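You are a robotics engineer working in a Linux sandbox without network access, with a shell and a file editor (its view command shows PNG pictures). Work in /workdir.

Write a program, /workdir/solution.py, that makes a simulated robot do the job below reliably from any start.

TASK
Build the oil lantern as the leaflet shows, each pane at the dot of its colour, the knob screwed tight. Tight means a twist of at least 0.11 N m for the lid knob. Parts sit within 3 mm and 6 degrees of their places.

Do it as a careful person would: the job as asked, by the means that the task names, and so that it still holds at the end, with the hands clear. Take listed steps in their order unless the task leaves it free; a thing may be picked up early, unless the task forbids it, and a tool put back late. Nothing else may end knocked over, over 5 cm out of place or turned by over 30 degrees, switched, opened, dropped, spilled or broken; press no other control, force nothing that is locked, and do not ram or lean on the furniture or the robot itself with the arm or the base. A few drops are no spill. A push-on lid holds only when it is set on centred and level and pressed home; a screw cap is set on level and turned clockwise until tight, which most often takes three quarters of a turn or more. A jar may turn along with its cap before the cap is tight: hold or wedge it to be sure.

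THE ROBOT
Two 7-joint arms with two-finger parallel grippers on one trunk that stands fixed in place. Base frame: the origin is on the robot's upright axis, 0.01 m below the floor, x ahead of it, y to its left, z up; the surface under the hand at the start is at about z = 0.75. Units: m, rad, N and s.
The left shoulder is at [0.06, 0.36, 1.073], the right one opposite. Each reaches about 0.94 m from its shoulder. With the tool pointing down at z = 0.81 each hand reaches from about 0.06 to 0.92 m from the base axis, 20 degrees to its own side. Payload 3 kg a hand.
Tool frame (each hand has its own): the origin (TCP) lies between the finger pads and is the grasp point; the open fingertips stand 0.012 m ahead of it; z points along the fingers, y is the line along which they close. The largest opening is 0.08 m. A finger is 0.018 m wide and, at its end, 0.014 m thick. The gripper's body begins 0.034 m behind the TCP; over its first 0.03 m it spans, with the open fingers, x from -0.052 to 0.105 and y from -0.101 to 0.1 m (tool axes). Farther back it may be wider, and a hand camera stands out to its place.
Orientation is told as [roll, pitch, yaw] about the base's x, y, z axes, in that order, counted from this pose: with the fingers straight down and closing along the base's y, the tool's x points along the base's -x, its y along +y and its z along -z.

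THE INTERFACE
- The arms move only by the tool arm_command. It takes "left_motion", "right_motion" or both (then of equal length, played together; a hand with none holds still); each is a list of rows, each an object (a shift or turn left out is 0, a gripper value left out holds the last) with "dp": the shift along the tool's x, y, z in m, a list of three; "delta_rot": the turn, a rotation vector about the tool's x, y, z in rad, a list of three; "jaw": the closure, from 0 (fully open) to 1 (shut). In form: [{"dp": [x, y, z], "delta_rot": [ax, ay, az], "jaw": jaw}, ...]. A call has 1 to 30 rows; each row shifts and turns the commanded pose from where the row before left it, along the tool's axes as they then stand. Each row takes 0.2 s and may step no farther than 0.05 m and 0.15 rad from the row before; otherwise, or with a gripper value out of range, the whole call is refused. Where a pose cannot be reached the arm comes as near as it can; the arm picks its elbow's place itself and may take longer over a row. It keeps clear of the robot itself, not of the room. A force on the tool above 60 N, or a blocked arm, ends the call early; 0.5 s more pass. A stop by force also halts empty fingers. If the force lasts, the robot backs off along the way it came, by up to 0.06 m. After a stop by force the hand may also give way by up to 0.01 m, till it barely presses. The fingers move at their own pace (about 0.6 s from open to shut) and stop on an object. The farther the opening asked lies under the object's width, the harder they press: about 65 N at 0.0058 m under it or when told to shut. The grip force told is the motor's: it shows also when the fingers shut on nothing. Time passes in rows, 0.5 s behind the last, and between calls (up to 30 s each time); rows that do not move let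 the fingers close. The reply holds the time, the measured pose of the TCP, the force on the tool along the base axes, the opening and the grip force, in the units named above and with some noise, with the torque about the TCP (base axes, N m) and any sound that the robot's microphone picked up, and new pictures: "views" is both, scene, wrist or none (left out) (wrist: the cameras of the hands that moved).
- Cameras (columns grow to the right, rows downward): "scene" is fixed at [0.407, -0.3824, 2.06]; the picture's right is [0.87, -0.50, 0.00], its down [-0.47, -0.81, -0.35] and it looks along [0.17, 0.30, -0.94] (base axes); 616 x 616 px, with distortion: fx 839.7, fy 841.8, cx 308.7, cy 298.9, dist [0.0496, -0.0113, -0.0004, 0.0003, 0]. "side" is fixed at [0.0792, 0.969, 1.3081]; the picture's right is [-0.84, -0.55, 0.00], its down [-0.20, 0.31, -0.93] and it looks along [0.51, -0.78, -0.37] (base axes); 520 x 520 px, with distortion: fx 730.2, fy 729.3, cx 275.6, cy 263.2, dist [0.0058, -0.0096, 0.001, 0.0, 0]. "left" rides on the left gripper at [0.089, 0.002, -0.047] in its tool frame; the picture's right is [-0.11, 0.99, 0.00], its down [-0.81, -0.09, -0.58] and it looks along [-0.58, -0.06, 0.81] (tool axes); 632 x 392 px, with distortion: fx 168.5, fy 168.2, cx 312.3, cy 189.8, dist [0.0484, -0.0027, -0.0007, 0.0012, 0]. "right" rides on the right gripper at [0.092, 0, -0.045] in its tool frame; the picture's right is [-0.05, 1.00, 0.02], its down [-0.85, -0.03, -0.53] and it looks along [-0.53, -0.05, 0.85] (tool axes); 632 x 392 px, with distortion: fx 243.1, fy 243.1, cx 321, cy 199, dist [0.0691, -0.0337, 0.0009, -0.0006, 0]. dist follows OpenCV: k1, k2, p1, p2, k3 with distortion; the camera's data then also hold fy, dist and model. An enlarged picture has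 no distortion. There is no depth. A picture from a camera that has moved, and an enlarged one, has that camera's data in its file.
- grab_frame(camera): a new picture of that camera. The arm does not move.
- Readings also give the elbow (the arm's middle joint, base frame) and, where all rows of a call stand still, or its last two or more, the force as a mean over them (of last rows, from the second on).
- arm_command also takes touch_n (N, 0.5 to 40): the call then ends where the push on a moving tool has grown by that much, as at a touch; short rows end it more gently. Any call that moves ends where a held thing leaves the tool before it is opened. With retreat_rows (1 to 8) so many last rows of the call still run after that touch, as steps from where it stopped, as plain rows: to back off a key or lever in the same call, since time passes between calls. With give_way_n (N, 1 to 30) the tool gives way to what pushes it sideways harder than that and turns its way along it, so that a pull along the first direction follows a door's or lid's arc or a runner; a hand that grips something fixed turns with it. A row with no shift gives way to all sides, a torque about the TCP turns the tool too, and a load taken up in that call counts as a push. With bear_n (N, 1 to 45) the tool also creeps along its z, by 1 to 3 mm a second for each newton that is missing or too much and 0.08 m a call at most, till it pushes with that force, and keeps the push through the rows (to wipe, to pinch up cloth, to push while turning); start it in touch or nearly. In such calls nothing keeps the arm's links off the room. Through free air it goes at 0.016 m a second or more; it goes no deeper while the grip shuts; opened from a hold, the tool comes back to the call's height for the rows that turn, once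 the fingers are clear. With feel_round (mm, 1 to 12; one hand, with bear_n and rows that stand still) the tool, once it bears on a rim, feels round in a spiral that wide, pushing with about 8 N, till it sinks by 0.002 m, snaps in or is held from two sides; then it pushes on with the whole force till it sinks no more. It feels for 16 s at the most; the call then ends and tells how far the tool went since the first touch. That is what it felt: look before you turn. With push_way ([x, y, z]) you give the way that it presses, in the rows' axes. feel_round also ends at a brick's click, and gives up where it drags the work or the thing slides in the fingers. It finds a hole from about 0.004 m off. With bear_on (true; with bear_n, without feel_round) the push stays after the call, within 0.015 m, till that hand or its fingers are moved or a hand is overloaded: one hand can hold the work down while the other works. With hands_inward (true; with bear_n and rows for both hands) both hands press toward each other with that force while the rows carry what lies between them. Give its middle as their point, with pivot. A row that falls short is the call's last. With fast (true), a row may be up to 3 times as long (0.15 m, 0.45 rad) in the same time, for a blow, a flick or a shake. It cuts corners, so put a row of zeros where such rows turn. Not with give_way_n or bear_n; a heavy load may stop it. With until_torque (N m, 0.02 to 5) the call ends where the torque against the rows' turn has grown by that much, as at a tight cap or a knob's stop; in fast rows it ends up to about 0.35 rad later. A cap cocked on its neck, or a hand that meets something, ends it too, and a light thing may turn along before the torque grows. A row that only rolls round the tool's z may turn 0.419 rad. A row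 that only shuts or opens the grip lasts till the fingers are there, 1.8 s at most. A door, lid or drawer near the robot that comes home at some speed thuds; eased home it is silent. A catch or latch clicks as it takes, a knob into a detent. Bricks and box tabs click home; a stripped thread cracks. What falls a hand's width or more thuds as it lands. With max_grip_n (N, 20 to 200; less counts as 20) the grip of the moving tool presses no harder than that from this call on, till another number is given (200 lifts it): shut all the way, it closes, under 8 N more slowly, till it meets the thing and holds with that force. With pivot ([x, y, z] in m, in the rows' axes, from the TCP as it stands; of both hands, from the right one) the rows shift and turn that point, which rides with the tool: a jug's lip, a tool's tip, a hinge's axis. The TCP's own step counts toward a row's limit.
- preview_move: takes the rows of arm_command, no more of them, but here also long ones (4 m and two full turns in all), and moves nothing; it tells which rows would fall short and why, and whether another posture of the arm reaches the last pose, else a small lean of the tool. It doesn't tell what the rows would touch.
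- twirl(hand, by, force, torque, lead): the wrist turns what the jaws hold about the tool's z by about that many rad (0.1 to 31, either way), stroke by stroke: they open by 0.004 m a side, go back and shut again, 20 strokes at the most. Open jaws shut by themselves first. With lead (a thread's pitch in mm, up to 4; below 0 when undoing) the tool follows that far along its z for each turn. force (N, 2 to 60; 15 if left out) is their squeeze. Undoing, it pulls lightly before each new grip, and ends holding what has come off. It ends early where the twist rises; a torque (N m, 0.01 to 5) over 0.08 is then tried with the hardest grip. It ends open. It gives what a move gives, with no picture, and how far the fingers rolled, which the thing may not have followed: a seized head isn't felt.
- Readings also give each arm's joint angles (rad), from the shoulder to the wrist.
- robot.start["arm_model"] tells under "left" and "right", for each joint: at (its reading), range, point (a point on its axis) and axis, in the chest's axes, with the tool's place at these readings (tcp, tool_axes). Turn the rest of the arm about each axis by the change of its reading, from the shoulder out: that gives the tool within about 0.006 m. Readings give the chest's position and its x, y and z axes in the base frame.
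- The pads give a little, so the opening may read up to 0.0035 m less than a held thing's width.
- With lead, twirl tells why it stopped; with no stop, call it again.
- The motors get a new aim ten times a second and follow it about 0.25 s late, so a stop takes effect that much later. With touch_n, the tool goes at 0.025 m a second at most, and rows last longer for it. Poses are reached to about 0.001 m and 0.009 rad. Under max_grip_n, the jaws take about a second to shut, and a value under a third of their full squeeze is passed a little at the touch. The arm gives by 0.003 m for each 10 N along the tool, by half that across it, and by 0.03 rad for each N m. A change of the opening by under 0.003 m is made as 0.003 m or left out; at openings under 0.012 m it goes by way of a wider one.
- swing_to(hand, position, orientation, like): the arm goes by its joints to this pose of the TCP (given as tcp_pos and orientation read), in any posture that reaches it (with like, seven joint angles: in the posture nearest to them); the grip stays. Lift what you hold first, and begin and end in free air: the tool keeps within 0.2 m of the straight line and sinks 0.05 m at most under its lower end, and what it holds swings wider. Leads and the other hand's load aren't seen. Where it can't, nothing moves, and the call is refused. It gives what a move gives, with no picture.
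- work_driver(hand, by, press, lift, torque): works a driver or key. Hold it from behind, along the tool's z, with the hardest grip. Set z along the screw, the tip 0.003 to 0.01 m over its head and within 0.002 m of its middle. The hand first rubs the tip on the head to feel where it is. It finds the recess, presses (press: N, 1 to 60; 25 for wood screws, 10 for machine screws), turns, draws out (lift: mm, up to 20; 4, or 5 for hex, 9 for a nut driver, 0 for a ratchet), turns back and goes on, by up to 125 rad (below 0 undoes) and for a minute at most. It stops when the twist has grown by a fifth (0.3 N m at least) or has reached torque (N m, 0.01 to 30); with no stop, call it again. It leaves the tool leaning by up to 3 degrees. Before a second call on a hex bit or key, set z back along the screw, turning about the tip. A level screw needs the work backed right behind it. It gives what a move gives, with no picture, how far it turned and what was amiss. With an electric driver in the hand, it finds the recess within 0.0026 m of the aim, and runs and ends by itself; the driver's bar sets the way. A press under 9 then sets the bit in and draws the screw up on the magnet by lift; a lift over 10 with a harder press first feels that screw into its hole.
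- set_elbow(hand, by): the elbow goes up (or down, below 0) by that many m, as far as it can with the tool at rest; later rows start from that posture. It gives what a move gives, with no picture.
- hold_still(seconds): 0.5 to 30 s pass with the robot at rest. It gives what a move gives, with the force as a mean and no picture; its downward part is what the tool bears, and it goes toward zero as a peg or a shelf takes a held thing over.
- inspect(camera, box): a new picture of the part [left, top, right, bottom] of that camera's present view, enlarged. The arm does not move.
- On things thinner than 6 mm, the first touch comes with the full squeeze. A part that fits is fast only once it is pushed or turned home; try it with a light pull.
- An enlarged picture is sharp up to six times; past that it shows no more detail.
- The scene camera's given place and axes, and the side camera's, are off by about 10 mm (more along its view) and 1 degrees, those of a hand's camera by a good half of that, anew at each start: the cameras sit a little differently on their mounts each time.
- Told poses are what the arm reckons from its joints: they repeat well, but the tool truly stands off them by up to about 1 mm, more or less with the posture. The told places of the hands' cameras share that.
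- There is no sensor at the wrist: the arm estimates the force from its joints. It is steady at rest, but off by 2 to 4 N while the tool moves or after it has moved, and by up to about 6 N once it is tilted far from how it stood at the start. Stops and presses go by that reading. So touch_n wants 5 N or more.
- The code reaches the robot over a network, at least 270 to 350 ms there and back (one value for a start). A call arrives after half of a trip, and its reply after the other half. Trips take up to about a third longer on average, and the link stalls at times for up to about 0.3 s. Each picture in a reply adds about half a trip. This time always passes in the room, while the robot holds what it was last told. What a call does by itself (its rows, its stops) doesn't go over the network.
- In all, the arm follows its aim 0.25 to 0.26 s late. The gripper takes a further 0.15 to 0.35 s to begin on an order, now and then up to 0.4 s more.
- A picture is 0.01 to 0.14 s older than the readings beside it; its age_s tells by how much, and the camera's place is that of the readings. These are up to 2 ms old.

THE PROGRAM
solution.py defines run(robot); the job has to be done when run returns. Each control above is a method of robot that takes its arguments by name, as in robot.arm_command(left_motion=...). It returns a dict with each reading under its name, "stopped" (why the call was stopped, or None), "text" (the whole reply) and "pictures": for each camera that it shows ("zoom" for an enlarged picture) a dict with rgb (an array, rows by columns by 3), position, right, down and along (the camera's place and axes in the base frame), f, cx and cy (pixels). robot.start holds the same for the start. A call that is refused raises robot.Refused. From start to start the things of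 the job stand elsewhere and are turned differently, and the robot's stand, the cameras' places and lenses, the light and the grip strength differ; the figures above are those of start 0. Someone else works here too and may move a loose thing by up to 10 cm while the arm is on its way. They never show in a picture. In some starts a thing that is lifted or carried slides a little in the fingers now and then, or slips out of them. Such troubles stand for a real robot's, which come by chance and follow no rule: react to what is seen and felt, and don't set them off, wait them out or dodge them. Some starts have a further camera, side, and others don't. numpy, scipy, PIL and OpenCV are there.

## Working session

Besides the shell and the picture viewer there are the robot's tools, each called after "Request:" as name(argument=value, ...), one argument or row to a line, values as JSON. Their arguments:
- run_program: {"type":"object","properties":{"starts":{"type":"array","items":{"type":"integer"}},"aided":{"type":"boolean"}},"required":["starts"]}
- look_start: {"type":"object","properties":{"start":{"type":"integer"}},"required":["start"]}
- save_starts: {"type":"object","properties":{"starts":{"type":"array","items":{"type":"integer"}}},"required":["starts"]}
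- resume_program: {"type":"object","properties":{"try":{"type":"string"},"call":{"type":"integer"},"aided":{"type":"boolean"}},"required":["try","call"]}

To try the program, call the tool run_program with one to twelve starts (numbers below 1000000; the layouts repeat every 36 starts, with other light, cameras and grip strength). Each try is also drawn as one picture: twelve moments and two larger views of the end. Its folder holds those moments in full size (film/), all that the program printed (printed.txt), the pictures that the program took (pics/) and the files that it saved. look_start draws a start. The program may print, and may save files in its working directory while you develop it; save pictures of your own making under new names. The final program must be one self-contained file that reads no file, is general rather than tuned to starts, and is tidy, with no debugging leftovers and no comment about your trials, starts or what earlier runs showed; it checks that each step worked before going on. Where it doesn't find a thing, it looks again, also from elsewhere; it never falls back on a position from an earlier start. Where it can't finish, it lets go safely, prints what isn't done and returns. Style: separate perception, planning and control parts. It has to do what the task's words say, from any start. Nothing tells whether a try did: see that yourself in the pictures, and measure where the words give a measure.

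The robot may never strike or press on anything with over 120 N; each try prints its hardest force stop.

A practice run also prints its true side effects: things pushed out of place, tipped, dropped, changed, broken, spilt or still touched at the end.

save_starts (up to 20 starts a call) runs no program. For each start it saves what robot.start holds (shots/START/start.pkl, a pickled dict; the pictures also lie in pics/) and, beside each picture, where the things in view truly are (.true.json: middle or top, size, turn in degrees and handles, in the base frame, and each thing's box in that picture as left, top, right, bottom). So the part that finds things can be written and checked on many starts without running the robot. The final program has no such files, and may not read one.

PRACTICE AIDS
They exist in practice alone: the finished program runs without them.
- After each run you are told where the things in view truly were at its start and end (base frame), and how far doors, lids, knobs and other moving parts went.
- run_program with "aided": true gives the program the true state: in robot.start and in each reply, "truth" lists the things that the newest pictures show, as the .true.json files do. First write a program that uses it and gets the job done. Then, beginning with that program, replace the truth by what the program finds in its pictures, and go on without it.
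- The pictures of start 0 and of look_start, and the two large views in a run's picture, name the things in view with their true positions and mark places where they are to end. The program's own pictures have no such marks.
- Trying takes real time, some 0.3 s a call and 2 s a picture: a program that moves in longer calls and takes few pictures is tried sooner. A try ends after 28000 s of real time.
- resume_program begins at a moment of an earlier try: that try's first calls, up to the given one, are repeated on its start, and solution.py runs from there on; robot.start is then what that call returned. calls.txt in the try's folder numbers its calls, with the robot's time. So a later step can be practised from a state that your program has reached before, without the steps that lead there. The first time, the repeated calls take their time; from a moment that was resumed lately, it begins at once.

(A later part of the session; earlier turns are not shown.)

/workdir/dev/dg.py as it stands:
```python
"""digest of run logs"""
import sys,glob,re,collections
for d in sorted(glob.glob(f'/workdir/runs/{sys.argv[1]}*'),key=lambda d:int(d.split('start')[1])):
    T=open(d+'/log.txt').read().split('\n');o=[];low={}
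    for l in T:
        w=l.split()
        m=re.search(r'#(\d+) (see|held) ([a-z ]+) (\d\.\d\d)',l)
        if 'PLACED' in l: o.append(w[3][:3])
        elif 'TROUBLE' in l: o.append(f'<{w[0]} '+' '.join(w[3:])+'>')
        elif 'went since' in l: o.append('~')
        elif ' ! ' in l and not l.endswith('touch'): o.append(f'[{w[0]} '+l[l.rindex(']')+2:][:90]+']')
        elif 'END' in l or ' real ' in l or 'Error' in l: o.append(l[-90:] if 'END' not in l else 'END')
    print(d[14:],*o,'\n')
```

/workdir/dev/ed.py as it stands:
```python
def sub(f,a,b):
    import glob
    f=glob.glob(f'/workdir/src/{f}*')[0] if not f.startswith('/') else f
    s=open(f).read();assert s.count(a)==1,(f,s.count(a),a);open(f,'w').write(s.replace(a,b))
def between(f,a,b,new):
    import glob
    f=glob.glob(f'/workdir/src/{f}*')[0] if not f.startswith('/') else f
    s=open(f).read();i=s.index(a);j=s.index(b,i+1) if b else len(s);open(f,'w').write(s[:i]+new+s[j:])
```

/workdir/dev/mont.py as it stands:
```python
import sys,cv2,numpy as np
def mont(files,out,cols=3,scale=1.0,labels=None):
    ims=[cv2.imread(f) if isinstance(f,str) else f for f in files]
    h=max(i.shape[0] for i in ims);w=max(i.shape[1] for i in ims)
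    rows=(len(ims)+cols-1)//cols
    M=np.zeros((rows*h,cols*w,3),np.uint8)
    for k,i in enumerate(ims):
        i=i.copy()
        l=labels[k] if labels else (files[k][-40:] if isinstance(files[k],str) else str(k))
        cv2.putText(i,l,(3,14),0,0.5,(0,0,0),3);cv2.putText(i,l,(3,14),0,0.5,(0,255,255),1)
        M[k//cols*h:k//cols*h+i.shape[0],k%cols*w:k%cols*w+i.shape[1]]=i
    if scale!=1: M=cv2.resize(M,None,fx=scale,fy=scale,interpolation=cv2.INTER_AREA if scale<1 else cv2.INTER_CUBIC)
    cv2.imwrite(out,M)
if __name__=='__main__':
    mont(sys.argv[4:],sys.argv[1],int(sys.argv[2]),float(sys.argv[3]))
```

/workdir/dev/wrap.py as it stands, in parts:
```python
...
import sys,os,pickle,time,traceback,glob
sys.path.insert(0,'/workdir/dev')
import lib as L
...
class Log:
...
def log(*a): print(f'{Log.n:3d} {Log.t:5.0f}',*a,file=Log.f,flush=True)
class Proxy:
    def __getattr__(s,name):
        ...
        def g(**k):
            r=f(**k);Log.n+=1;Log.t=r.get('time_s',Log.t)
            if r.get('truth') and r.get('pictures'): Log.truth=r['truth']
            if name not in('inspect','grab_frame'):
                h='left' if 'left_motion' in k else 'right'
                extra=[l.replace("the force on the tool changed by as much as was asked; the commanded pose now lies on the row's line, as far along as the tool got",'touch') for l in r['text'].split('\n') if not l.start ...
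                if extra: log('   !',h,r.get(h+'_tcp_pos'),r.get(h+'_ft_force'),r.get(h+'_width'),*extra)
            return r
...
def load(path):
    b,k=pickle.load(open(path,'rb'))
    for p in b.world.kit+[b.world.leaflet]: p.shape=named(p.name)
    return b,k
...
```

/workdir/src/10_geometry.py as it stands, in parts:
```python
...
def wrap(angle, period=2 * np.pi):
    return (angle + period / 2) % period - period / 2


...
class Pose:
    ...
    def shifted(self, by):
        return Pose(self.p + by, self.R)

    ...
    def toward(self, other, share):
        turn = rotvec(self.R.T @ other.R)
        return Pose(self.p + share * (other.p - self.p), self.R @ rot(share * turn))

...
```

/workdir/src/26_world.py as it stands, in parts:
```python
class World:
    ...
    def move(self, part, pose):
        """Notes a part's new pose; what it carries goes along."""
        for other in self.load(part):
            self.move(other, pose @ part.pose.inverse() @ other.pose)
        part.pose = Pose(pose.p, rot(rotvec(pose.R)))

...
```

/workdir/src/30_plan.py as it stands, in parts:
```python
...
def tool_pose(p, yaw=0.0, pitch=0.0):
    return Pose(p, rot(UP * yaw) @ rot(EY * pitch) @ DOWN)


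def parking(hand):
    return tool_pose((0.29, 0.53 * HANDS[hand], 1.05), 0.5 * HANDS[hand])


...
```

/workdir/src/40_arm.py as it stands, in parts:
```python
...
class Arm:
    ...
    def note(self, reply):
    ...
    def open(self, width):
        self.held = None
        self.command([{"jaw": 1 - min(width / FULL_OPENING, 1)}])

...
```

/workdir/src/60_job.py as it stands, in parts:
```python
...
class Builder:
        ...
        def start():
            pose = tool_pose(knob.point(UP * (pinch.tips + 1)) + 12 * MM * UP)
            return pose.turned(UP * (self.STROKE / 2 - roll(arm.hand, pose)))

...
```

```bash
cd /workdir && python dev/dg.py 022
```

```text
022_start1 dis cup can ~ pos pos ~ pos pos <274 settle the left hand falls short> pos pos ~ ~ pos red pur gre yel blu <471 advance the blue pane does not sit right> ~ ~ ~ ~ <515 advance the blue pane does not go in> ~ ~ <541 settle the right hand falls short> blu ~ ~ blu ~ ora ora cro bow lid kno END 864  1502 real 2309 cpu 113 

022_start2 kno <97 settle the left hand falls short> [100 0.0692 stops so far: 1, the hardest at 60 N stopped in row 6 (left hand): the force on the] <100 advance the left hand met something on its way> [101 0.0692 stops so far: 1, the hardest at 60 N] [103 0.0692 stops so far: 1, the hardest at 60 N] [105 0.0692 stops so far: 1, the hardest at 60 N] [106 0.0692 stops so far: 1, the hardest at 60 N] [107 0.0692 stops so far: 1, the hardest at 60 N] [108 0.0692 stops so far: 1, the hardest at 60 N] <108 settle the left hand falls short> [109 0.0692 stops so far: 1, the hardest at 60 N] [111 0.0692 stops so far: 1, the hardest at 60 N] [113 0.0692 stops so far: 1, the hardest at 60 N] [114 0.0692 stops so far: 1, the hardest at 60 N] [115 0.0536 stops so far: 1, the hardest at 60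 N] [116 0.0536 stops so far: 1, the hardest at 60 N] [118 0.0536 stops so far: 1, the hardest at 60 N] [121 0.0536 stops so far: 1, the hardest at 60 N] [124 0.0536 stops so far: 1, the hardest at 60 N] [125 0.0536 stops so far: 1, the hardest at 60 N] [126 0.0536 stops so far: 1, the hardest at 60 N] [127 0.0536 stops so far: 1, the hardest at 60 N] [128 0.0536 stops so far: 1, the hardest at 60 N] [129 0.0684 stops so far: 1, the hardest at 60 N] [130 0.0686 stops so far: 1, the hardest at 60 N] dis [132 0.0604 stops so far: 1, the hardest at 60 N] [134 0.0604 stops so far: 1, the hardest at 60 N] [136 0.0604 stops so far: 1, the hardest at 60 N] [137 0.0604 stops so far: 1, the hardest at 60 N] [138 0.0446 stops so far: 1, the hardest at 60 N] [139 0.0446 stops so far: 1, the hardest at 60 N] [141 0.0446 stops so far: 1, the hardest at 60 N] [145 0.0446 stops so far: 1, the hardest at 60 N] [148 0.0446 stops so far: 1, the hardest at 60 N] [149 0.0446 stops so far: 1, the hardest at 60 N] [150 0.0446 stops so far: 1, the hardest at 60 N] [152 0.0606 stops so far: 1, the hardest at 60 N] [153 0.0606 stops so far: 1, the hardest at 60 N] cup [155 0.0606 stops so far: 1, the hardest at 60 N] [156 0.0521 stops so far: 1, the hardest at 60 N] [157 0.0521 stops so far: 1, the hardest at 60 N] [159 0.0521 stops so far: 1, the hardest at 60 N] [161 0.0521 stops so far: 1, the hardest at 60 N] [162 0.0521 stops so far: 1, the hardest at 60 N] [163 0.0359 stops so far: 1, the hardest at 60 N] [164 0.0359 stops so far: 1, the hardest at 60 N] [166 0.0359 stops so far: 1, the hardest at 60 N] [170 0.0359 stops so far: 1, the hardest at 60 N] [173 0.0359 stops so far: 1, the hardest at 60 N] [175 0.0519 stops so far: 1, the hardest at 60 N] [176 0.0519 stops so far: 1, the hardest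 at 60 N] can [178 0.0519 stops so far: 1, the hardest at 60 N] [179 0.0291 stops so far: 1, the hardest at 60 N] [180 0.0291 stops so far: 1, the hardest at 60 N] [183 0.0291 stops so far: 1, the hardest at 60 N] [186 0.0291 stops so far: 1, the hardest at 60 N] [188 0.0291 stops so far: 1, the hardest at 60 N] [189 0.0291 stops so far: 1, the hardest at 60 N] [190 0.0192 stops so far: 1, the hardest at 60 N] [191 0.0192 stops so far: 1, the hardest at 60 N] [193 0.0192 stops so far: 1, the hardest at 60 N] [196 0.0192 stops so far: 1, the hardest at 60 N] [199 0.0192 stops so far: 1, the hardest at 60 N] [200 0.0192 stops so far: 1, the hardest at 60 N] [201 0.0192 stops so far: 1, the hardest at 60 N] [202 0.0192 stops so far: 1, the hardest at 60 N] [203 0.0192 stops so far: 1, the hardest at 60 N] [204 0.0291 stops so far: 1, the hardest at 60 N] [205 0.0291 stops so far: 1, the hardest at 60 N] pos [207 0.0291 stops so far: 1, the hardest at 60 N] [208 0.0291 stops so far: 1, the hardest at 60 N] [209 0.0298 stops so far: 1, the hardest at 60 N] [212 0.0298 stops so far: 1, the hardest at 60 N] [215 0.0298 stops so far: 1, the hardest at 60 N] [217 0.0298 stops so far: 1, the hardest at 60 N] [218 0.0298 stops so far: 1, the hardest at 60 N] [219 0.0298 stops so far: 1, the hardest at 60 N] [220 0.0192 stops so far: 1, the hardest at 60 N] [221 0.0192 stops so far: 1, the hardest at 60 N] [223 0.0192 right hand out of reach, approached as far as the arm can: row 17 (row 17: joint 1 ] [226 0.0192 right hand out of reach, approached as far as the arm can: row 2 (row 2: joint 1 at] [229 0.0192 right hand out of reach, approached as far as the arm can: row 1 (row 1: joint 1 at] [230 0.0192 right hand out of reach, approached as far as the arm can: row 1 (row 1: joint 1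 at] [231 0.0192 right hand out of reach, approached as far as the arm can: row 1 (row 1: joint 1 at] [232 0.0192 right hand out of reach, approached as far as the arm can: row 1 (row 1: joint 1 at] <232 settle the right hand falls short> [234 0.0192 stops so far: 1, the hardest at 60 N] [237 0.0192 stops so far: 1, the hardest at 60 N] [240 0.0192 stops so far: 1, the hardest at 60 N] [241 0.0192 stops so far: 1, the hardest at 60 N] [243 0.0291 stops so far: 1, the hardest at 60 N] [244 0.0291 stops so far: 1, the hardest at 60 N] pos [246 0.0291 stops so far: 1, the hardest at 60 N] [249 0.0291 stops so far: 1, the hardest at 60 N] [251 0.0291 stops so far: 1, the hardest at 60 N] [252 0.0291 stops so far: 1, the hardest at 60 N] [253 0.0192 stops so far: 1, the hardest at 60 N] [254 0.0192 stops so far: 1, the hardest at 60 N] [256 0.0192 right hand out of reach, approached as far as the arm can: row 13 (row 13: joint 1 ] [259 0.0192 right hand out of reach, approached as far as the arm can: row 2 (row 2: joint 1 at] [262 0.0192 right hand out of reach, approached as far as the arm can: row 1 (row 1: joint 1 at] [263 0.0192 right hand out of reach, approached as far as the arm can: row 1 (row 1: joint 1 at] [264 0.0192 right hand out of reach, approached as far as the arm can: row 1 (row 1: joint 1 at] [265 0.0192 right hand out of reach, approached as far as the arm can: row 1 (row 1: joint 1 at] <265 settle the right hand falls short> [267 0.0192 stops so far: 1, the hardest at 60 N] [270 0.0192 stops so far: 1, the hardest at 60 N] [273 0.0192 stops so far: 1, the hardest at 60 N] [275 0.0291 stops so far: 1, the hardest at 60 N] [276 0.0291 stops so far: 1, the hardest at 60 N] pos [278 0.0291 stops so far: 1, the hardest at 60 N] [281 0.0291 stops so far: 1, the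 hardest at 60 N] [283 0.0291 stops so far: 1, the hardest at 60 N] [284 0.0291 stops so far: 1, the hardest at 60 N] [285 0.0192 stops so far: 1, the hardest at 60 N] [286 0.0192 stops so far: 1, the hardest at 60 N] [288 0.0192 right hand out of reach, approached as far as the arm can: row 13 (row 13: joint 1 ] [291 0.0192 right hand out of reach, approached as far as the arm can: row 2 (row 2: joint 1 at] [294 0.0192 right hand out of reach, approached as far as the arm can: row 1 (row 1: joint 1 at] [295 0.0192 right hand out of reach, approached as far as the arm can: row 1 (row 1: joint 1 at] [296 0.0192 right hand out of reach, approached as far as the arm can: row 1 (row 1: joint 1 at] [297 0.0192 right hand out of reach, approached as far as the arm can: row 1 (row 1: joint 1 at] <297 settle the right hand falls short> [299 0.0192 stops so far: 1, the hardest at 60 N] [302 0.0192 stops so far: 1, the hardest at 60 N] [305 0.0192 stops so far: 1, the hardest at 60 N] [306 0.0192 stops so far: 1, the hardest at 60 N] [307 0.0192 stops so far: 1, the hardest at 60 N] [308 0.0192 stops so far: 1, the hardest at 60 N] ~ [311 0.0291 stops so far: 1, the hardest at 60 N] [312 0.0291 stops so far: 1, the hardest at 60 N] pos [314 0.0291 stops so far: 1, the hardest at 60 N] [317 0.0291 stops so far: 1, the hardest at 60 N] [319 0.0291 stops so far: 1, the hardest at 60 N] [320 0.0291 stops so far: 1, the hardest at 60 N] [321 0.0192 stops so far: 1, the hardest at 60 N] [322 0.0192 stops so far: 1, the hardest at 60 N] [324 0.0192 right hand out of reach, approached as far as the arm can: row 13 (row 13: joint 1 ] [327 0.0192 right hand out of reach, approached as far as the arm can: row 2 (row 2: joint 1 at] [330 0.0192 right hand out of reach, approached as far as the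 arm can: row 1 (row 1: joint 1 at] [331 0.0192 right hand out of reach, approached as far as the arm can: row 1 (row 1: joint 1 at] [332 0.0192 right hand out of reach, approached as far as the arm can: row 1 (row 1: joint 1 at] [333 0.0192 right hand out of reach, approached as far as the arm can: row 1 (row 1: joint 1 at] <333 settle the right hand falls short> [335 0.0192 stops so far: 1, the hardest at 60 N] [338 0.0192 stops so far: 1, the hardest at 60 N] [341 0.0192 stops so far: 1, the hardest at 60 N] [342 0.0192 stops so far: 1, the hardest at 60 N] [343 0.0192 stops so far: 1, the hardest at 60 N] [344 0.0192 stops so far: 1, the hardest at 60 N] [346 0.0291 stops so far: 1, the hardest at 60 N] [347 0.0291 stops so far: 1, the hardest at 60 N] pos [349 0.0291 stops so far: 1, the hardest at 60 N] [352 0.0291 stops so far: 1, the hardest at 60 N] [354 0.0291 stops so far: 1, the hardest at 60 N] [355 0.0291 stops so far: 1, the hardest at 60 N] [356 0.0192 stops so far: 1, the hardest at 60 N] [357 0.0192 stops so far: 1, the hardest at 60 N] [359 0.0192 right hand out of reach, approached as far as the arm can: row 13 (row 13: joint 1 ] [362 0.0192 right hand out of reach, approached as far as the arm can: row 2 (row 2: joint 1 at] [365 0.0192 right hand out of reach, approached as far as the arm can: row 1 (row 1: joint 1 at] [366 0.0192 right hand out of reach, approached as far as the arm can: row 1 (row 1: joint 1 at] [367 0.0192 right hand out of reach, approached as far as the arm can: row 1 (row 1: joint 1 at] [368 0.0192 right hand out of reach, approached as far as the arm can: row 1 (row 1: joint 1 at] <368 settle the right hand falls short> [370 0.0192 stops so far: 1, the hardest at 60 N] [373 0.0192 stops so far: 1, the hardest at 60 N] [376 0.0192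 stops so far: 1, the hardest at 60 N] [377 0.0192 stops so far: 1, the hardest at 60 N] [379 0.0291 stops so far: 1, the hardest at 60 N] [380 0.0291 stops so far: 1, the hardest at 60 N] pos [382 0.0291 stops so far: 1, the hardest at 60 N] [385 0.0291 stops so far: 1, the hardest at 60 N] [387 0.0291 stops so far: 1, the hardest at 60 N] [388 0.0291 stops so far: 1, the hardest at 60 N] [389 0.0192 stops so far: 1, the hardest at 60 N] [390 0.0192 stops so far: 1, the hardest at 60 N] [392 0.0192 right hand out of reach, approached as far as the arm can: row 13 (row 13: joint 1 ] [395 0.0192 right hand out of reach, approached as far as the arm can: row 2 (row 2: joint 1 at] [398 0.0192 right hand out of reach, approached as far as the arm can: row 1 (row 1: joint 1 at] [399 0.0192 right hand out of reach, approached as far as the arm can: row 1 (row 1: joint 1 at] [400 0.0192 right hand out of reach, approached as far as the arm can: row 1 (row 1: joint 1 at] [401 0.0192 right hand out of reach, approached as far as the arm can: row 1 (row 1: joint 1 at] <401 settle the right hand falls short> 401   670 real 706 cpu 76 

022_start3 dis cup can pos pos ~ pos ~ pos ~ pos pos gre ora yel pur blu red cro bow lid kno END 678  1144 real 1714 cpu 81 

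022_start5 [103 0.0534 right hand out of reach, approached as far as the arm can: row 16 (row 16: joint 1 ] [106 0.0534 right hand out of reach, approached as far as the arm can: row 2 (row 2: joint 1 at] [109 0.0534 right hand out of reach, approached as far as the arm can: row 1 (row 1: joint 1 at] [110 0.0534 right hand out of reach, approached as far as the arm can: row 1 (row 1: joint 1 at] [111 0.053 right hand out of reach, approached as far as the arm can: row 1 (row 1: joint 1 at ] [112 0.053 right hand out of reach, approached as far as the arm can: row 1 (row 1: joint 1 at ] <112 settle the right hand falls short> dis [135 0.053 right hand out of reach, approached as far as the arm can: row 10 (row 10: joint 1 a] [138 0.053 right hand out of reach, approached as far as the arm can: row 2 (row 2: joint 1 at ] [141 0.053 right hand out of reach, approached as far as the arm can: row 1 (row 1: joint 1 at ] [142 0.053 right hand out of reach, approached as far as the arm can: row 1 (row 1: joint 1 at ] [143 0.053 right hand out of reach, approached as far as the arm can: row 1 (row 1: joint 1 at ] [144 0.053 right hand out of reach, approached as far as the arm can: row 1 (row 1: joint 1 at ] <144 settle the right hand falls short> dis [167 0.053 right hand out of reach, approached as far as the arm can: row 11 (row 11: joint 1 a] [170 0.053 right hand out of reach, approached as far as the arm can: row 2 (row 2: joint 1 at ] [173 0.053 right hand out of reach, approached as far as the arm can: row 1 (row 1: joint 1 at ] [174 0.053 right hand out of reach, approached as far as the arm can: row 1 (row 1: joint 1 at ] [175 0.053 right hand out of reach, approached as far as the arm can: row 1 (row 1: joint 1 at ] [176 0.053 right hand out of reach, approached as far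 as the arm can: row 1 (row 1: joint 1 at ] <176 settle the right hand falls short> dis [200 0.053 right hand out of reach, approached as far as the arm can: row 11 (row 11: joint 1 a] [203 0.053 right hand out of reach, approached as far as the arm can: row 2 (row 2: joint 1 at ] [206 0.053 right hand out of reach, approached as far as the arm can: row 1 (row 1: joint 1 at ] [207 0.053 right hand out of reach, approached as far as the arm can: row 1 (row 1: joint 1 at ] [208 0.053 right hand out of reach, approached as far as the arm can: row 1 (row 1: joint 1 at ] [209 0.053 right hand out of reach, approached as far as the arm can: row 1 (row 1: joint 1 at ] <209 settle the right hand falls short> dis [231 0.053 right hand out of reach, approached as far as the arm can: row 10 (row 10: joint 1 a] [234 0.053 right hand out of reach, approached as far as the arm can: row 2 (row 2: joint 1 at ] [237 0.053 right hand out of reach, approached as far as the arm can: row 1 (row 1: joint 1 at ] [238 0.053 right hand out of reach, approached as far as the arm can: row 1 (row 1: joint 1 at ] [239 0.053 right hand out of reach, approached as far as the arm can: row 1 (row 1: joint 1 at ] [240 0.053 right hand out of reach, approached as far as the arm can: row 1 (row 1: joint 1 at ] <240 settle the right hand falls short> dis [260 0.053 right hand out of reach, approached as far as the arm can: row 11 (row 11: joint 1 a] [263 0.053 right hand out of reach, approached as far as the arm can: row 2 (row 2: joint 1 at ] [266 0.053 right hand out of reach, approached as far as the arm can: row 1 (row 1: joint 1 at ] [267 0.053 right hand out of reach, approached as far as the arm can: row 1 (row 1: joint 1 at ] [268 0.053 right hand out of reach, approached as far as the arm can: row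 1 (row 1: joint 1 at ] [269 0.053 right hand out of reach, approached as far as the arm can: row 1 (row 1: joint 1 at ] <269 settle the right hand falls short> 269   457 real 508 cpu 78 

022_start6 [11 0.0799 left hand out of reach, approached as far as the arm can: row 11 (row 11: the arm i] [12 0.0799 left hand out of reach, approached as far as the arm can: row 1 (row 1: the arm is ] <77 choose no hand can bring the dish to its place> <77 choose no hand can bring the dish to its place> <77 choose no hand can bring the dish to its place> <77 choose no hand can bring the dish to its place> <77 choose no hand can bring the dish to its place> <77 choose no hand can bring the dish to its place>  77   174 real 228 cpu 50 

022_start7 <11 find_base the left camera does not show the base well enough>  11    32 real 23 cpu 5 

022_start8 kno dis cup can ~ pos pos pos pos pos pos red ora pur yel blu blu <477 choose no hand can bring the green pane to its place> <477 choose no hand can bring the green pane to its place> <477 choose no hand can bring the green pane to its place> <477 choose no hand can bring the green pane to its place> <477 choose no hand can bring the green pane to its place> <477 choose no hand can bring the green pane to its place> 477   842 real 895 cpu 88 

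022_start9 dis cup <125 advance the candle is not where it was> can pos pos pos ~ <263 advance the post is not where it was> 578   944 real 978 cpu 221 

022_start10 kno dis cup <149 advance the candle is not where it was> can pos [228 0.0192 right hand out of reach, approached as far as the arm can: row 11 (row 11: joint 1 ] [231 0.0192 right hand out of reach, approached as far as the arm can: row 2 (row 2: joint 1 at] [234 0.0192 right hand out of reach, approached as far as the arm can: row 1 (row 1: joint 1 at] [235 0.0192 right hand out of reach, approached as far as the arm can: row 1 (row 1: joint 1 at] [236 0.0192 right hand out of reach, approached as far as the arm can: row 1 (row 1: joint 1 at] [237 0.0192 right hand out of reach, approached as far as the arm can: row 1 (row 1: joint 1 at] <237 settle the right hand falls short> pos [263 0.0192 right hand out of reach, approached as far as the arm can: row 10 (row 10: joint 1 ] [266 0.0192 right hand out of reach, approached as far as the arm can: row 2 (row 2: joint 1 at] [269 0.0192 right hand out of reach, approached as far as the arm can: row 1 (row 1: joint 1 at] [270 0.0192 right hand out of reach, approached as far as the arm can: row 1 (row 1: joint 1 at] [271 0.0192 right hand out of reach, approached as far as the arm can: row 1 (row 1: joint 1 at] [272 0.0192 right hand out of reach, approached as far as the arm can: row 1 (row 1: joint 1 at] <272 settle the right hand falls short> pos [296 0.0192 right hand out of reach, approached as far as the arm can: row 10 (row 10: joint 1 ] [299 0.0192 right hand out of reach, approached as far as the arm can: row 2 (row 2: joint 1 at] [302 0.0192 right hand out of reach, approached as far as the arm can: row 1 (row 1: joint 1 at] [303 0.0192 right hand out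 of reach, approached as far as the arm can: row 1 (row 1: joint 1 at] [304 0.0192 right hand out of reach, approached as far as the arm can: row 1 (row 1: joint 1 at] [305 0.0192 right hand out of reach, approached as far as the arm can: row 1 (row 1: joint 1 at] <305 settle the right hand falls short> pos [331 0.0181 right hand out of reach, approached as far as the arm can: row 11 (row 11: joint 1 ] [334 0.0181 right hand out of reach, approached as far as the arm can: row 2 (row 2: joint 1 at] [337 0.0181 right hand out of reach, approached as far as the arm can: row 1 (row 1: joint 1 at] [338 0.0181 right hand out of reach, approached as far as the arm can: row 1 (row 1: joint 1 at] [339 0.0181 right hand out of reach, approached as far as the arm can: row 1 (row 1: joint 1 at] [340 0.0181 right hand out of reach, approached as far as the arm can: row 1 (row 1: joint 1 at] <340 settle the right hand falls short> pos [365 0.0192 right hand out of reach, approached as far as the arm can: row 10 (row 10: joint 1 ] [368 0.0192 right hand out of reach, approached as far as the arm can: row 2 (row 2: joint 1 at] [371 0.0192 right hand out of reach, approached as far as the arm can: row 1 (row 1: joint 1 at] [372 0.0192 right hand out of reach, approached as far as the arm can: row 1 (row 1: joint 1 at] [373 0.0192 right hand out of reach, approached as far as the arm can: row 1 (row 1: joint 1 at] [374 0.0192 right hand out of reach, approached as far as the arm can: row 1 (row 1: joint 1 at] <374 settle the right hand falls short> [376 0.0192 right hand out of reach, approached as far as the arm can: row 1 (row 1: joint 1 at] pos [401 0.0192 right hand out of reach, approached as far as the arm can: row 10 (row 10: joint 1 ] [404 0.0192 right hand out of reach, approached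 as far as the arm can: row 2 (row 2: joint 1 at] [407 0.0192 right hand out of reach, approached as far as the arm can: row 1 (row 1: joint 1 at] [408 0.0192 right hand out of reach, approached as far as the arm can: row 1 (row 1: joint 1 at] [409 0.0192 right hand out of reach, approached as far as the arm can: row 1 (row 1: joint 1 at] [410 0.0192 right hand out of reach, approached as far as the arm can: row 1 (row 1: joint 1 at] <410 settle the right hand falls short> 410   617 real 650 cpu 80 

022_start11 kno dis cup can ~ pos pos pos pos [276 0.0 stopped in row 4 (left hand): the held thing left the tool; the commanded pose is now ] <276 advance the post is not where it was> 593   969 real 994 cpu 208 
```

```bash
cd /workdir && cat > dev/dg.py <<'F'
"""digest of run logs"""
import sys,glob,re,collections
for d in sorted(glob.glob(f'/workdir/runs/{sys.argv[1]}*'),key=lambda d:int(d.split('start')[1])):
    T=open(d+'/log.txt').read().split('\n');o=[];seen=collections.Counter()
    def once(n,t):
        key=re.sub(r'[\d.]+','',t);seen[key]+=1
        if seen[key]<3: o.append(f'<{n} {t}>')
    for l in T:
        l=re.sub(r' stops so far: \d+, the hardest at \d+ N','',l);w=l.split()
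        if 'PLACED' in l: o.append(w[3][:3])
        elif 'TROUBLE' in l: once(w[0],' '.join(w[4:]).replace('the ',''))
        elif 'went since' in l: o.append('~')
        elif ' ! ' in l and not l.endswith('touch'):
            t=l[l.rindex(']')+2:].replace('out of reach, approached as far as the arm can','short')[:75]
            if ' ' in t: once(w[0],t)
        elif 'END' in l or ' real ' in l or 'Error' in l or 'SAY' in l: o.append(l[-130:] if 'END' not in l else 'END')
    print(d[14:],' '.join(o)[:1100])
F
python - <<'F'
import sys; sys.path.insert(0,'/workdir/dev')
from ed import *
sub('/workdir/dev/wrap.py',"'left joints','right joints'","'left joints','right joints','stops so far'")
F
grep -m2 'joint 1' runs/022_start5/log.txt | cut -c1-600; grep -m1 'out of reach' runs/022_start6/log.txt | cut -c1-500; sed -n 1,3p runs/022_start5/calls.txt | cut -c1-300; sed -n 103p runs/022_start5/calls.txt | cut -c1-300
python - <<'F'
import pickle
S=pickle.load(open('/workdir/shots/0/start.pkl','rb'))
print(S.keys())
for h in ('left','right'): print(S['arm_model'][h])
F
```

```text
103   258    ! right [0.6769, 0.0099, 0.8967] [-1.3, -0.1, -2.8] 0.0534 right hand out of reach, approached as far as the arm can: row 16 (row 16: joint 1 at its end (1 is at the shoulder); short by 0.029 m and 0.035 rad)
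106   261    ! right [0.6771, 0.0096, 0.8965] [-1.3, 0.1, -1.9] 0.0534 right hand out of reach, approached as far as the arm can: row 2 (row 2: joint 1 at its end (1 is at the shoulder); short by 0.028 m and 0.035 rad)
 11    29    ! left [0.639, -0.1325, 0.9144] [0.0, -0.2, 0.5] 0.0799 left hand out of reach, approached as far as the arm can: row 11 (row 11: the arm is stretched; short by 0.002 m and 0.052 rad)
1 4.3 s arm_command
2 8.1 s arm_command
3 8.5 s grab_frame
103 258.4 s arm_command
dict_keys(['stopped', 'text', 'time_s', 'left_tcp_pos', 'left_orientation', 'left_ft_force', 'left_wrist_torque', 'left_width', 'left_grasp_force', 'left_joint angles', 'left_elbow', 'right_tcp_pos', 'right_orientation', 'right_ft_force', 'right_wrist_torque', 'right_width', 'right_grasp_force', 'right_joint angles', 'right_elbow', 'chest position', 'chest axes', 'pictures', 'arm_model'])
{'at': [0.08622, 0.05166, -0.02164, 2.04151, 0.0007, 1.04982, 0.06458], 'range': [[-2.86234, 2.86234], [-1.72788, 1.72788], [-2.86234, 2.86234], [0.10472, 3.03687], [-2.86234, 2.86234], [-0.57596, 3.12414], [-3.64774, 2.07694]], 'point': [[0.06, 0.36, 0.0], [0.06, 0.36, 0.0], [0.0762, 0.3586, 0.3156], [0.1585, 0.3533, 0.3113], [0.5316, 0.3292, 0.1913], [0.5316, 0.3292, 0.1913], [0.6193, 0.3236, 0.0842]], 'axis': [[0.0, 0.0, -1.0], [0.0862, 0.9963, 0.0], [-0.0514, 0.0044, -0.9987], [0.0647, 0.9979, 0.0011], [-0.8649, 0.0555, 0.4988], [0.0643, 0.9979, 0.0005], [0.0012, -0.0005, 1.0]], 'slides': [False, False, False, False, False, False, False], 'tcp': [0.6192, 0.3237, -0.0158], 'tool_axes': [[-1.0, -0.0002, 0.0012], [-0.0002, 1.0, 0.0005], [-0.0012, 0.0005, -1.0]]}
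{'at': [0.1946, -0.03927, 0.07697, 2.33403, 0.00367, 0.84666, 0.26896], 'range': [[-2.86234, 2.86234], [-1.72788, 1.72788], [-2.86234, 2.86234], [0.10472, 3.03687], [-2.86234, 2.86234], [-0.57596, 3.12414], [-3.64774, 2.07694]], 'point': [[0.06, -0.36, 0.0], [0.06, -0.36, 0.0], [0.0478, -0.3624, 0.3158], [0.1272, -0.3403, 0.319], [0.4572, -0.249, 0.1264], [0.4572, -0.249, 0.1264], [0.542, -0.2257, 0.0194]], 'axis': [[0.0, 0.0, 1.0], [-0.1934, 0.9811, 0.0], [-0.0386, -0.0076, 0.9992], [-0.2682, 0.9634, -0.003], [0.7222, 0.199, -0.6624], [-0.2659, 0.964, -0.0003], [0.0002, -0.0002, -1.0]], 'slides': [False, False, False, False, False, False, False], 'tcp': [0.542, -0.2257, -0.0806], 'tool_axes': [[-1.0, -0.0001, -0.0002], [-0.0001, 1.0, -0.0002], [0.0002, -0.0002, -1.0]]}
```

```bash
cd /workdir && ls runs/022_start5/snap runs/022_start2/snap runs/022_start10/snap | tr '\n' ' '; grep -n "stops so far" dev/wrap.py | cut -c1-80
python - <<'F'
import sys; sys.path.insert(0,'/workdir/dev')
from ed import *
sub('/workdir/dev/wrap.py',"                h='left' if 'left_motion' in k else 'right'\n","                h=k.get('hand') or ('left' if 'left_motion' in k else 'right')\n                print(Log.n,h,r.get(h+'_tcp_pos'),r.get(h+'_orientation'),r.get(h+'_joint angles'),r.get(h+'_elbow'),file=open('joints.txt','a'))\n")
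F
cat > solution.py <<'F'
def run(robot):
    S=robot.start
    for h in ('left','right'): print(h,S[h+'_tcp_pos'],S[h+'_orientation'],S[h+'_joint angles'],S[h+'_elbow'])
    for by in (0.1,0.1,-0.1):
        try:
            r=robot.set_elbow(hand='right',by=by);print(r['right_joint angles'],r['right_elbow'],[l for l in r['text'].split('\n') if not l.startswith(('left_','right_','chest','time'))])
        except robot.Refused as e: print(e)
F
grep -e PLAN -e PLACED runs/022_start5/log.txt | head -5; grep -e PLAN runs/022_start2/log.txt | sed -n 1,12p
```

```text
runs/022_start10/snap: 122.pkl 146.pkl 163.pkl 188.pkl 212.pkl 252.pkl 285.pkl 320.pkl 354.pkl 388.pkl 99.pkl  runs/022_start2/snap: 100.pkl 108.pkl 131.pkl 154.pkl 177.pkl 206.pkl 245.pkl 277.pkl 313.pkl 348.pkl 381.pkl 89.pkl 97.pkl  runs/022_start5/snap: 125.pkl 157.pkl 189.pkl 221.pkl 250.pkl 93.pkl 19:                extra=[l.replace("the force on the tool changed by as much as
 74   187 PLAN knob left cost 0.4 w22.8 tilt 0 roll 1.1 at [0.761 0.098 0.731] -> table 0.3s
 78   206 PLAN knob left cost 0.4 w22.8 tilt 0 roll 1.1 at [0.761 0.099 0.731] -> table 0.2s
 93   226 PLAN dish right cost 0.1 w52.1 tilt 0 roll 1.0 at [ 0.801 -0.293  0.731] -> base 0.3s
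125   283 PLACED dish [-0.7 -0.2 -0.8] 0.0
125   283 PLAN dish right cost 0.0 w52.1 tilt 0 roll -0.1 at [ 0.449 -0.08   0.73 ] -> base 0.3s
 71   170 PLAN knob left cost 0.4 w22.8 tilt 0 roll 1.2 at [0.729 0.089 0.742] -> table 0.2s
 89   210 PLAN dish left cost 0.0 w52.1 tilt 0 roll -0.3 at [0.587 0.399 0.742] -> base 0.1s
 97   224 PLAN dish left cost 0.0 w52.1 tilt 0 roll -0.3 at [0.587 0.397 0.742] -> base 0.2s
100   229 PLAN dish left cost 0.0 w52.1 tilt 0 roll -0.3 at [0.587 0.398 0.742] -> base 0.1s
108   238 PLAN dish left cost 0.0 w52.1 tilt 0 roll -0.6 at [0.587 0.397 0.742] -> base 0.1s
131   268 PLAN cup left cost 1.1 w43.9 tilt 8 roll -0.4 at [0.574 0.301 0.742] -> dish 0.3s
154   299 PLAN candle right cost 0.0 w35.7 tilt 0 roll 0.9 at [0.379 0.104 0.742] -> cup 0.2s
177   341 PLAN post left cost 0.9 w18.4 tilt 8 roll 0.5 at [ 0.623 -0.154  0.763] -> base 0.3s
182   357 PLAN post left cost 1.3 w18.4 tilt 0 roll -0.9 at [ 0.622 -0.156  0.763] -> base 0.1s
206   393 PLAN post right cost 0.7 w18.4 tilt 0 roll -1.1 at [ 0.621 -0.205  0.763] -> base 0.3s
211   407 PLAN post right cost 0.7 w18.4 tilt 0 roll -1.2 at [ 0.621 -0.206  0.762] -> base 0.1s
245   453 PLAN post right cost 0.7 w18.4 tilt 0 roll -1.1 at [ 0.62  -0.207  0.762] -> base 0.3s
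```

Request:
resume_program(
  try="022_start5",
  call=103,
  aided=true,
)

```text
start 5: the program ran to its end; ended at 262 s after 3 calls; force stops 0; side effects: ol drip is still touched; picture: runs/023_start5/film.png
truly, at the start (base frame, m): grooved post middle [0.619, -0.127, 0.793], turned 141.0 degrees; grooved post middle [0.615, -0.178, 0.793], turned -93.0 degrees; grooved post middle [0.668, -0.131, 0.793], turned 31.0 degrees; grooved post middle [0.664, -0.181, 0.793], turned -108.0 degrees; grooved post middle [0.717, -0.134, 0.793], turned 27.0 degrees; grooved post middle [0.713, -0.185, 0.793], turned -62.0 degrees; red pane middle [0.54, 0.189, 0.777], turned 103.0 degrees; orange pane middle [0.642, 0.213, 0.777], turned 103.0 degrees; yellow pane middle [0.608, 0.205, 0.777], turned -77.0 degrees; green pane middle [0.711, 0.23, 0.777], turned 103.0 degrees; blue pane middle [0.574, 0.197, 0.777], turned -77.0 degrees; purple pane middle [0.677, 0.221, 0.777], turned 103.0 degrees; drip dish middle [0.801, -0.293, 0.739], turned 56.0 degrees; candle cup middle [0.762, 0.258, 0.743], turned 166.0 degrees; votive candle middle [0.707, 0.375, 0.748], turned 167.0 degrees; lantern crown middle [0.558, -0.302, 0.736], turned 128.0 degrees
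truly, at the end (base frame, m): grooved post middle [0.619, -0.127, 0.793], turned 141.0 degrees; grooved post middle [0.615, -0.178, 0.793], turned -93.0 degrees; grooved post middle [0.668, -0.131, 0.793], turned 31.0 degrees; grooved post middle [0.664, -0.181, 0.793], turned -108.0 degrees; grooved post middle [0.717, -0.134, 0.793], turned 27.0 degrees; grooved post middle [0.713, -0.185, 0.793], turned -62.0 degrees; red pane middle [0.54, 0.189, 0.777], turned 103.0 degrees; orange pane middle [0.642, 0.213, 0.777], turned 103.0 degrees; yellow pane middle [0.608, 0.205, 0.777], turned -77.0 degrees; green pane middle [0.711, 0.23, 0.777], turned 103.0 degrees; blue pane middle [0.574, 0.197, 0.777], turned -77.0 degrees; purple pane middle [0.677, 0.221, 0.777], turned 103.0 degrees; drip dish middle [0.677, 0.01, 0.887], turned 29.0 degrees; candle cup middle [0.762, 0.258, 0.743], turned 166.0 degrees; votive candle middle [0.707, 0.375, 0.748], turned 167.0 degrees; lantern crown middle [0.558, -0.302, 0.736], turned 128.0 degrees
left [0.2904, 0.5301, 1.0488] [-0.002, -0.002, 0.499] [-1.086, -0.93, 0.426, 2.848, 0.367, 1.201, -0.459] [-0.0069, 0.1599, 1.3222]
right [0.6768, 0.0097, 0.8966] [-0.002, 0.004, 1.389] [2.855, -1.492, -1.585, 1.377, -1.494, 1.576, -0.3] [0.3859, -0.37, 1.0971]
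[2.855, -1.47, -1.609, 1.377, -1.466, 1.557, -0.293] [0.385, -0.3699, 1.1019] ['right hand out of reach, approached as far as the arm can: row 1']
[2.855, -1.47, -1.609, 1.377, -1.468, 1.557, -0.293] [0.385, -0.3699, 1.1019] ['right hand out of reach, approached as far as the arm can: row 1']
[2.855, -1.531, -1.543, 1.375, -1.539, 1.609, -0.291] [0.386, -0.3699, 1.0881] ['right hand out of reach, approached as far as the arm can: row 1']
```

```bash
cd /workdir && cat > solution.py <<'F'
import sys; sys.path.insert(0,'/workdir/dev')
import wrap
from lib import *
def job(b):
    arm=b.body.arms['right'];R=arm.robot
    def go(p,n):
        s=arm.aim
        for k in range(1,n+1): arm.move(s.toward(p,k/n))
    go(parking('right'),3)
    go(tool_pose((0.8,-0.29,0.93),0.3),8)
    go(tool_pose((0.66,0.04,0.93),1.3),3)
    go(tool_pose((0.40,-0.3,0.93),0),4)
    go(tool_pose((0.66,0.04,0.93),1.3),4)
    def swing(p,like):
        e=Rotation.from_matrix(p.R@DOWN).as_euler('xyz')
        try: r=R.swing_to(hand='right',position=p.p.tolist(),orientation=e.tolist(),like=like);wrap.log('swung');arm.note(r);arm.aim=p
        except R.Refused as e: wrap.log('refused',e)
    wrap.log('before')
    swing(arm.aim,[0.59,0.6,0,1.5,0,1.0,-0.8])
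    arm.move(arm.aim.shifted(UP*0.01))
    swing(parking('right'),[-0.63,-0.8,0,2.8,0,1.0,-0.8])
    go(tool_pose((0.8,-0.29,0.93),0.3),5)
def run(robot): wrap.run(robot,job=job)
F
```

```text
(no output)
```

Request:
run_program(
  starts=[5],
  aided=true,
)

```text
start 5: the program crashed; ended at 0 s after 0 calls; force stops 0; side effects: none; picture: runs/024_start5/film.png
truly, at the start (base frame, m): grooved post middle [0.619, -0.127, 0.793], turned 141.0 degrees; grooved post middle [0.615, -0.178, 0.793], turned -93.0 degrees; grooved post middle [0.668, -0.131, 0.793], turned 31.0 degrees; grooved post middle [0.664, -0.181, 0.793], turned -108.0 degrees; grooved post middle [0.717, -0.134, 0.793], turned 27.0 degrees; grooved post middle [0.713, -0.185, 0.793], turned -62.0 degrees; red pane middle [0.54, 0.189, 0.777], turned 103.0 degrees; orange pane middle [0.642, 0.213, 0.777], turned 103.0 degrees; yellow pane middle [0.608, 0.205, 0.777], turned -77.0 degrees; green pane middle [0.711, 0.23, 0.777], turned 103.0 degrees; blue pane middle [0.574, 0.197, 0.777], turned -77.0 degrees; purple pane middle [0.677, 0.221, 0.777], turned 103.0 degrees; drip dish middle [0.801, -0.293, 0.739], turned 56.0 degrees; candle cup middle [0.762, 0.258, 0.743], turned 166.0 degrees; votive candle middle [0.707, 0.375, 0.748], turned 167.0 degrees; lantern crown middle [0.558, -0.302, 0.736], turned 128.0 degrees
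truly, at the end (base frame, m): grooved post middle [0.619, -0.127, 0.793], turned 141.0 degrees; grooved post middle [0.615, -0.178, 0.793], turned -93.0 degrees; grooved post middle [0.668, -0.131, 0.793], turned 31.0 degrees; grooved post middle [0.664, -0.181, 0.793], turned -108.0 degrees; grooved post middle [0.717, -0.134, 0.793], turned 27.0 degrees; grooved post middle [0.713, -0.185, 0.793], turned -62.0 degrees; red pane middle [0.54, 0.189, 0.777], turned 103.0 degrees; orange pane middle [0.642, 0.213, 0.777], turned 103.0 degrees; yellow pane middle [0.608, 0.205, 0.777], turned -77.0 degrees; green pane middle [0.711, 0.23, 0.777], turned 103.0 degrees; blue pane middle [0.574, 0.197, 0.777], turned -77.0 degrees; purple pane middle [0.677, 0.221, 0.777], turned 103.0 degrees; drip dish middle [0.801, -0.293, 0.739], turned 56.0 degrees; candle cup middle [0.762, 0.258, 0.743], turned 166.0 degrees; votive candle middle [0.707, 0.375, 0.748], turned 167.0 degrees; lantern crown middle [0.558, -0.302, 0.736], turned 128.0 degrees
Traceback (most recent call last):
  File "solution.py", line 23, in run
    def run(robot): wrap.run(robot,job=job)
                    ^^^^^^^^
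AttributeError: 'function' object has no attribute 'run'
```

```bash
cd /workdir && cat runs/024_start5/joints.txt | sed 's/ right//; s/, / /g'; cat runs/024_start5/log.txt | cut -c1-300
```

```text
cat: runs/024_start5/joints.txt: No such file or directory
cat: runs/024_start5/log.txt: No such file or directory
```

```bash
cd /workdir && sed -i 's/^import wrap$/import wrap as W/; s/wrap\.log/W.log/g; s/wrap\.run/W.run/' solution.py
```

```text
(no output)
```

Request:
run_program(
  starts=[5],
  aided=true,
)

```text
start 5: the program ran to its end; ended at 48 s after 30 calls; force stops 0; side effects: none; picture: runs/025_start5/film.png
truly, at the start (base frame, m): grooved post middle [0.619, -0.127, 0.793], turned 141.0 degrees; grooved post middle [0.615, -0.178, 0.793], turned -93.0 degrees; grooved post middle [0.668, -0.131, 0.793], turned 31.0 degrees; grooved post middle [0.664, -0.181, 0.793], turned -108.0 degrees; grooved post middle [0.717, -0.134, 0.793], turned 27.0 degrees; grooved post middle [0.713, -0.185, 0.793], turned -62.0 degrees; red pane middle [0.54, 0.189, 0.777], turned 103.0 degrees; orange pane middle [0.642, 0.213, 0.777], turned 103.0 degrees; yellow pane middle [0.608, 0.205, 0.777], turned -77.0 degrees; green pane middle [0.711, 0.23, 0.777], turned 103.0 degrees; blue pane middle [0.574, 0.197, 0.777], turned -77.0 degrees; purple pane middle [0.677, 0.221, 0.777], turned 103.0 degrees; drip dish middle [0.801, -0.293, 0.739], turned 56.0 degrees; candle cup middle [0.762, 0.258, 0.743], turned 166.0 degrees; votive candle middle [0.707, 0.375, 0.748], turned 167.0 degrees; lantern crown middle [0.558, -0.302, 0.736], turned 128.0 degrees
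truly, at the end (base frame, m): grooved post middle [0.619, -0.127, 0.793], turned 141.0 degrees; grooved post middle [0.615, -0.178, 0.793], turned -93.0 degrees; grooved post middle [0.668, -0.131, 0.793], turned 31.0 degrees; grooved post middle [0.664, -0.181, 0.793], turned -108.0 degrees; grooved post middle [0.717, -0.134, 0.793], turned 27.0 degrees; grooved post middle [0.713, -0.185, 0.793], turned -62.0 degrees; red pane middle [0.54, 0.189, 0.777], turned 103.0 degrees; orange pane middle [0.642, 0.213, 0.777], turned 103.0 degrees; yellow pane middle [0.608, 0.205, 0.777], turned -77.0 degrees; green pane middle [0.711, 0.23, 0.777], turned 103.0 degrees; blue pane middle [0.574, 0.197, 0.777], turned -77.0 degrees; purple pane middle [0.677, 0.221, 0.777], turned 103.0 degrees; drip dish middle [0.801, -0.293, 0.739], turned 56.0 degrees; candle cup middle [0.762, 0.258, 0.743], turned 166.0 degrees; votive candle middle [0.707, 0.375, 0.748], turned 167.0 degrees; lantern crown middle [0.558, -0.302, 0.736], turned 128.0 degrees
```

```bash
cd /workdir && cat runs/025_start5/joints.txt | sed 's/ right//; s/, / /g' | sed -E 's/([0-9]\.[0-9][0-9])[0-9]+/\1/g'; cat runs/025_start5/log.txt | cut -c1-300
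```

```text
1 [0.44 -0.35 1.00] [0.0 -0.00 -0.16] [0.01 -0.41 0.00 2.67 0.0 0.87 0.17] [0.00 -0.35 1.39]
2 [0.36 -0.44 1.02] [0.00 -0.00 -0.33] [-0.15 -0.70 -0.11 2.82 -0.08 1.01 0.14] [-0.08 -0.34 1.36]
3 [0.29 -0.53 1.05] [0.00 -0.00 -0.50] [-0.37 -0.88 -0.25 2.85 -0.21 1.15 0.04] [-0.12 -0.30 1.33]
4 [0.35 -0.49 1.03] [-0.00 0.00 -0.4] [-0.24 -0.68 -0.19 2.78 -0.14 1.03 0.07] [-0.07 -0.34 1.37]
5 [0.41 -0.47 1.01] [0.0 0.00 -0.29] [-0.14 -0.47 -0.15 2.68 -0.08 0.93 0.07] [-0.01 -0.36 1.39]
6 [0.48 -0.44 1.00] [0.00 0.00 -0.20] [-0.06 -0.26 -0.12 2.54 -0.03 0.86 0.04] [0.05 -0.37 1.39]
7 [0.54 -0.41 0.98] [-0.00 0.00 -0.1] [-0.01 -0.06 -0.08 2.37 -0.01 0.84 0.00] [0.12 -0.36 1.39]
8 [0.60 -0.37 0.97] [0.0 0.0 0.0] [0.01 0.12 -0.05 2.18 0.00 0.84 -0.04] [0.17 -0.36 1.37]
9 [0.67 -0.34 0.96] [-0.00 0.00 0.09] [0.04 0.31 -0.02 1.94 0.00 0.88 -0.08] [0.23 -0.35 1.34]
10 [0.73 -0.31 0.94] [0.0 0.00 0.20] [0.05 0.52 0.00 1.66 -0.00 0.96 -0.14] [0.28 -0.34 1.30]
11 [0.79 -0.29 0.92] [0.00 0.0 0.30] [0.07 0.75 0.02 1.30 -0.01 1.07 -0.19] [0.33 -0.33 1.24]
12 [0.75 -0.18 0.92] [-0.00 -0.00 0.63] [0.16 0.66 0.10 1.47 -0.08 1.00 -0.33] [0.31 -0.30 1.27]
13 [0.70 -0.07 0.93] [-0.00 0.0 0.96] [0.26 0.64 0.19 1.51 -0.14 0.99 -0.46] [0.30 -0.27 1.27]
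14 [0.65 0.04 0.93] [0.0 0.0 1.30] [0.37 0.69 0.27 1.44 -0.20 1.03 -0.60] [0.29 -0.24 1.26]
15 [0.59 -0.04 0.93] [-0.00 0.0 0.97] [0.30 0.38 0.24 1.93 -0.12 0.83 -0.35] [0.23 -0.28 1.33]
16 [0.52 -0.13 0.92] [0.00 -0.00 0.64] [0.25 0.13 0.20 2.31 -0.03 0.69 -0.17] [0.17 -0.31 1.37]
17 [0.46 -0.21 0.92] [0.00 -0.00 0.32] [0.19 -0.11 0.15 2.61 0.03 0.63 -0.00] [0.10 -0.33 1.39]
18 [0.39 -0.29 0.93] [0.0 0.0 0.00] [0.10 -0.37 0.08 2.87 0.05 0.63 0.13] [0.02 -0.35 1.39]
19 [0.46 -0.21 0.92] [-0.00 0.0 0.32] [0.19 -0.11 0.14 2.61 0.02 0.63 0.0] [0.10 -0.33 1.39]
20 [0.52 -0.13 0.93] [-0.00 0.00 0.65] [0.25 0.13 0.20 2.30 -0.04 0.71 -0.16] [0.17 -0.31 1.37]
21 [0.59 -0.04 0.93] [0.0 0.00 0.97] [0.29 0.39 0.24 1.92 -0.12 0.83 -0.36] [0.24 -0.28 1.33]
22 [0.65 0.03 0.92] [0.00 -0.00 1.30] [0.36 0.69 0.28 1.44 -0.21 1.03 -0.60] [0.29 -0.24 1.26]
23 [0.65 0.03 0.92] [0.00 0.00 1.3] [0.60 0.68 -0.02 1.43 0.02 1.03 -0.72] [0.27 -0.21 1.26]
24 [0.66 0.03 0.94] [0.00 -0.00 1.3] [0.60 0.66 -0.02 1.43 0.02 1.03 -0.72] [0.27 -0.21 1.27]
25 [0.28 -0.52 1.04] [0.00 0.00 -0.49] [-1.00 -0.90 0.34 2.84 0.29 1.18 -0.39] [-0.02 -0.17 1.32]
26 [0.39 -0.48 1.02] [0.00 0.0 -0.33] [-0.91 -0.64 0.55 2.72 0.37 1.02 -0.32] [0.01 -0.22 1.36]
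27 [0.49 -0.43 1.00] [0.00 0.00 -0.17] [-0.92 -0.30 0.74 2.50 0.27 0.88 -0.19] [0.08 -0.29 1.39]
28 [0.59 -0.38 0.97] [-0.00 0.0 -0.01] [-0.90 0.12 0.86 2.22 -0.13 0.84 0.06] [0.16 -0.39 1.38]
29 [0.69 -0.33 0.95] [-0.00 0.00 0.14] [-0.66 0.53 0.79 1.81 -0.45 0.98 0.17] [0.26 -0.44 1.31]
30 [0.79 -0.29 0.93] [0.00 -0.00 0.29] [-0.36 0.88 0.68 1.28 -0.55 1.16 0.05] [0.34 -0.41 1.22]
 22    32 before
 23    34 swung
 25    39 swung
 30    47 END
 30    47 real 23 cpu 1
```

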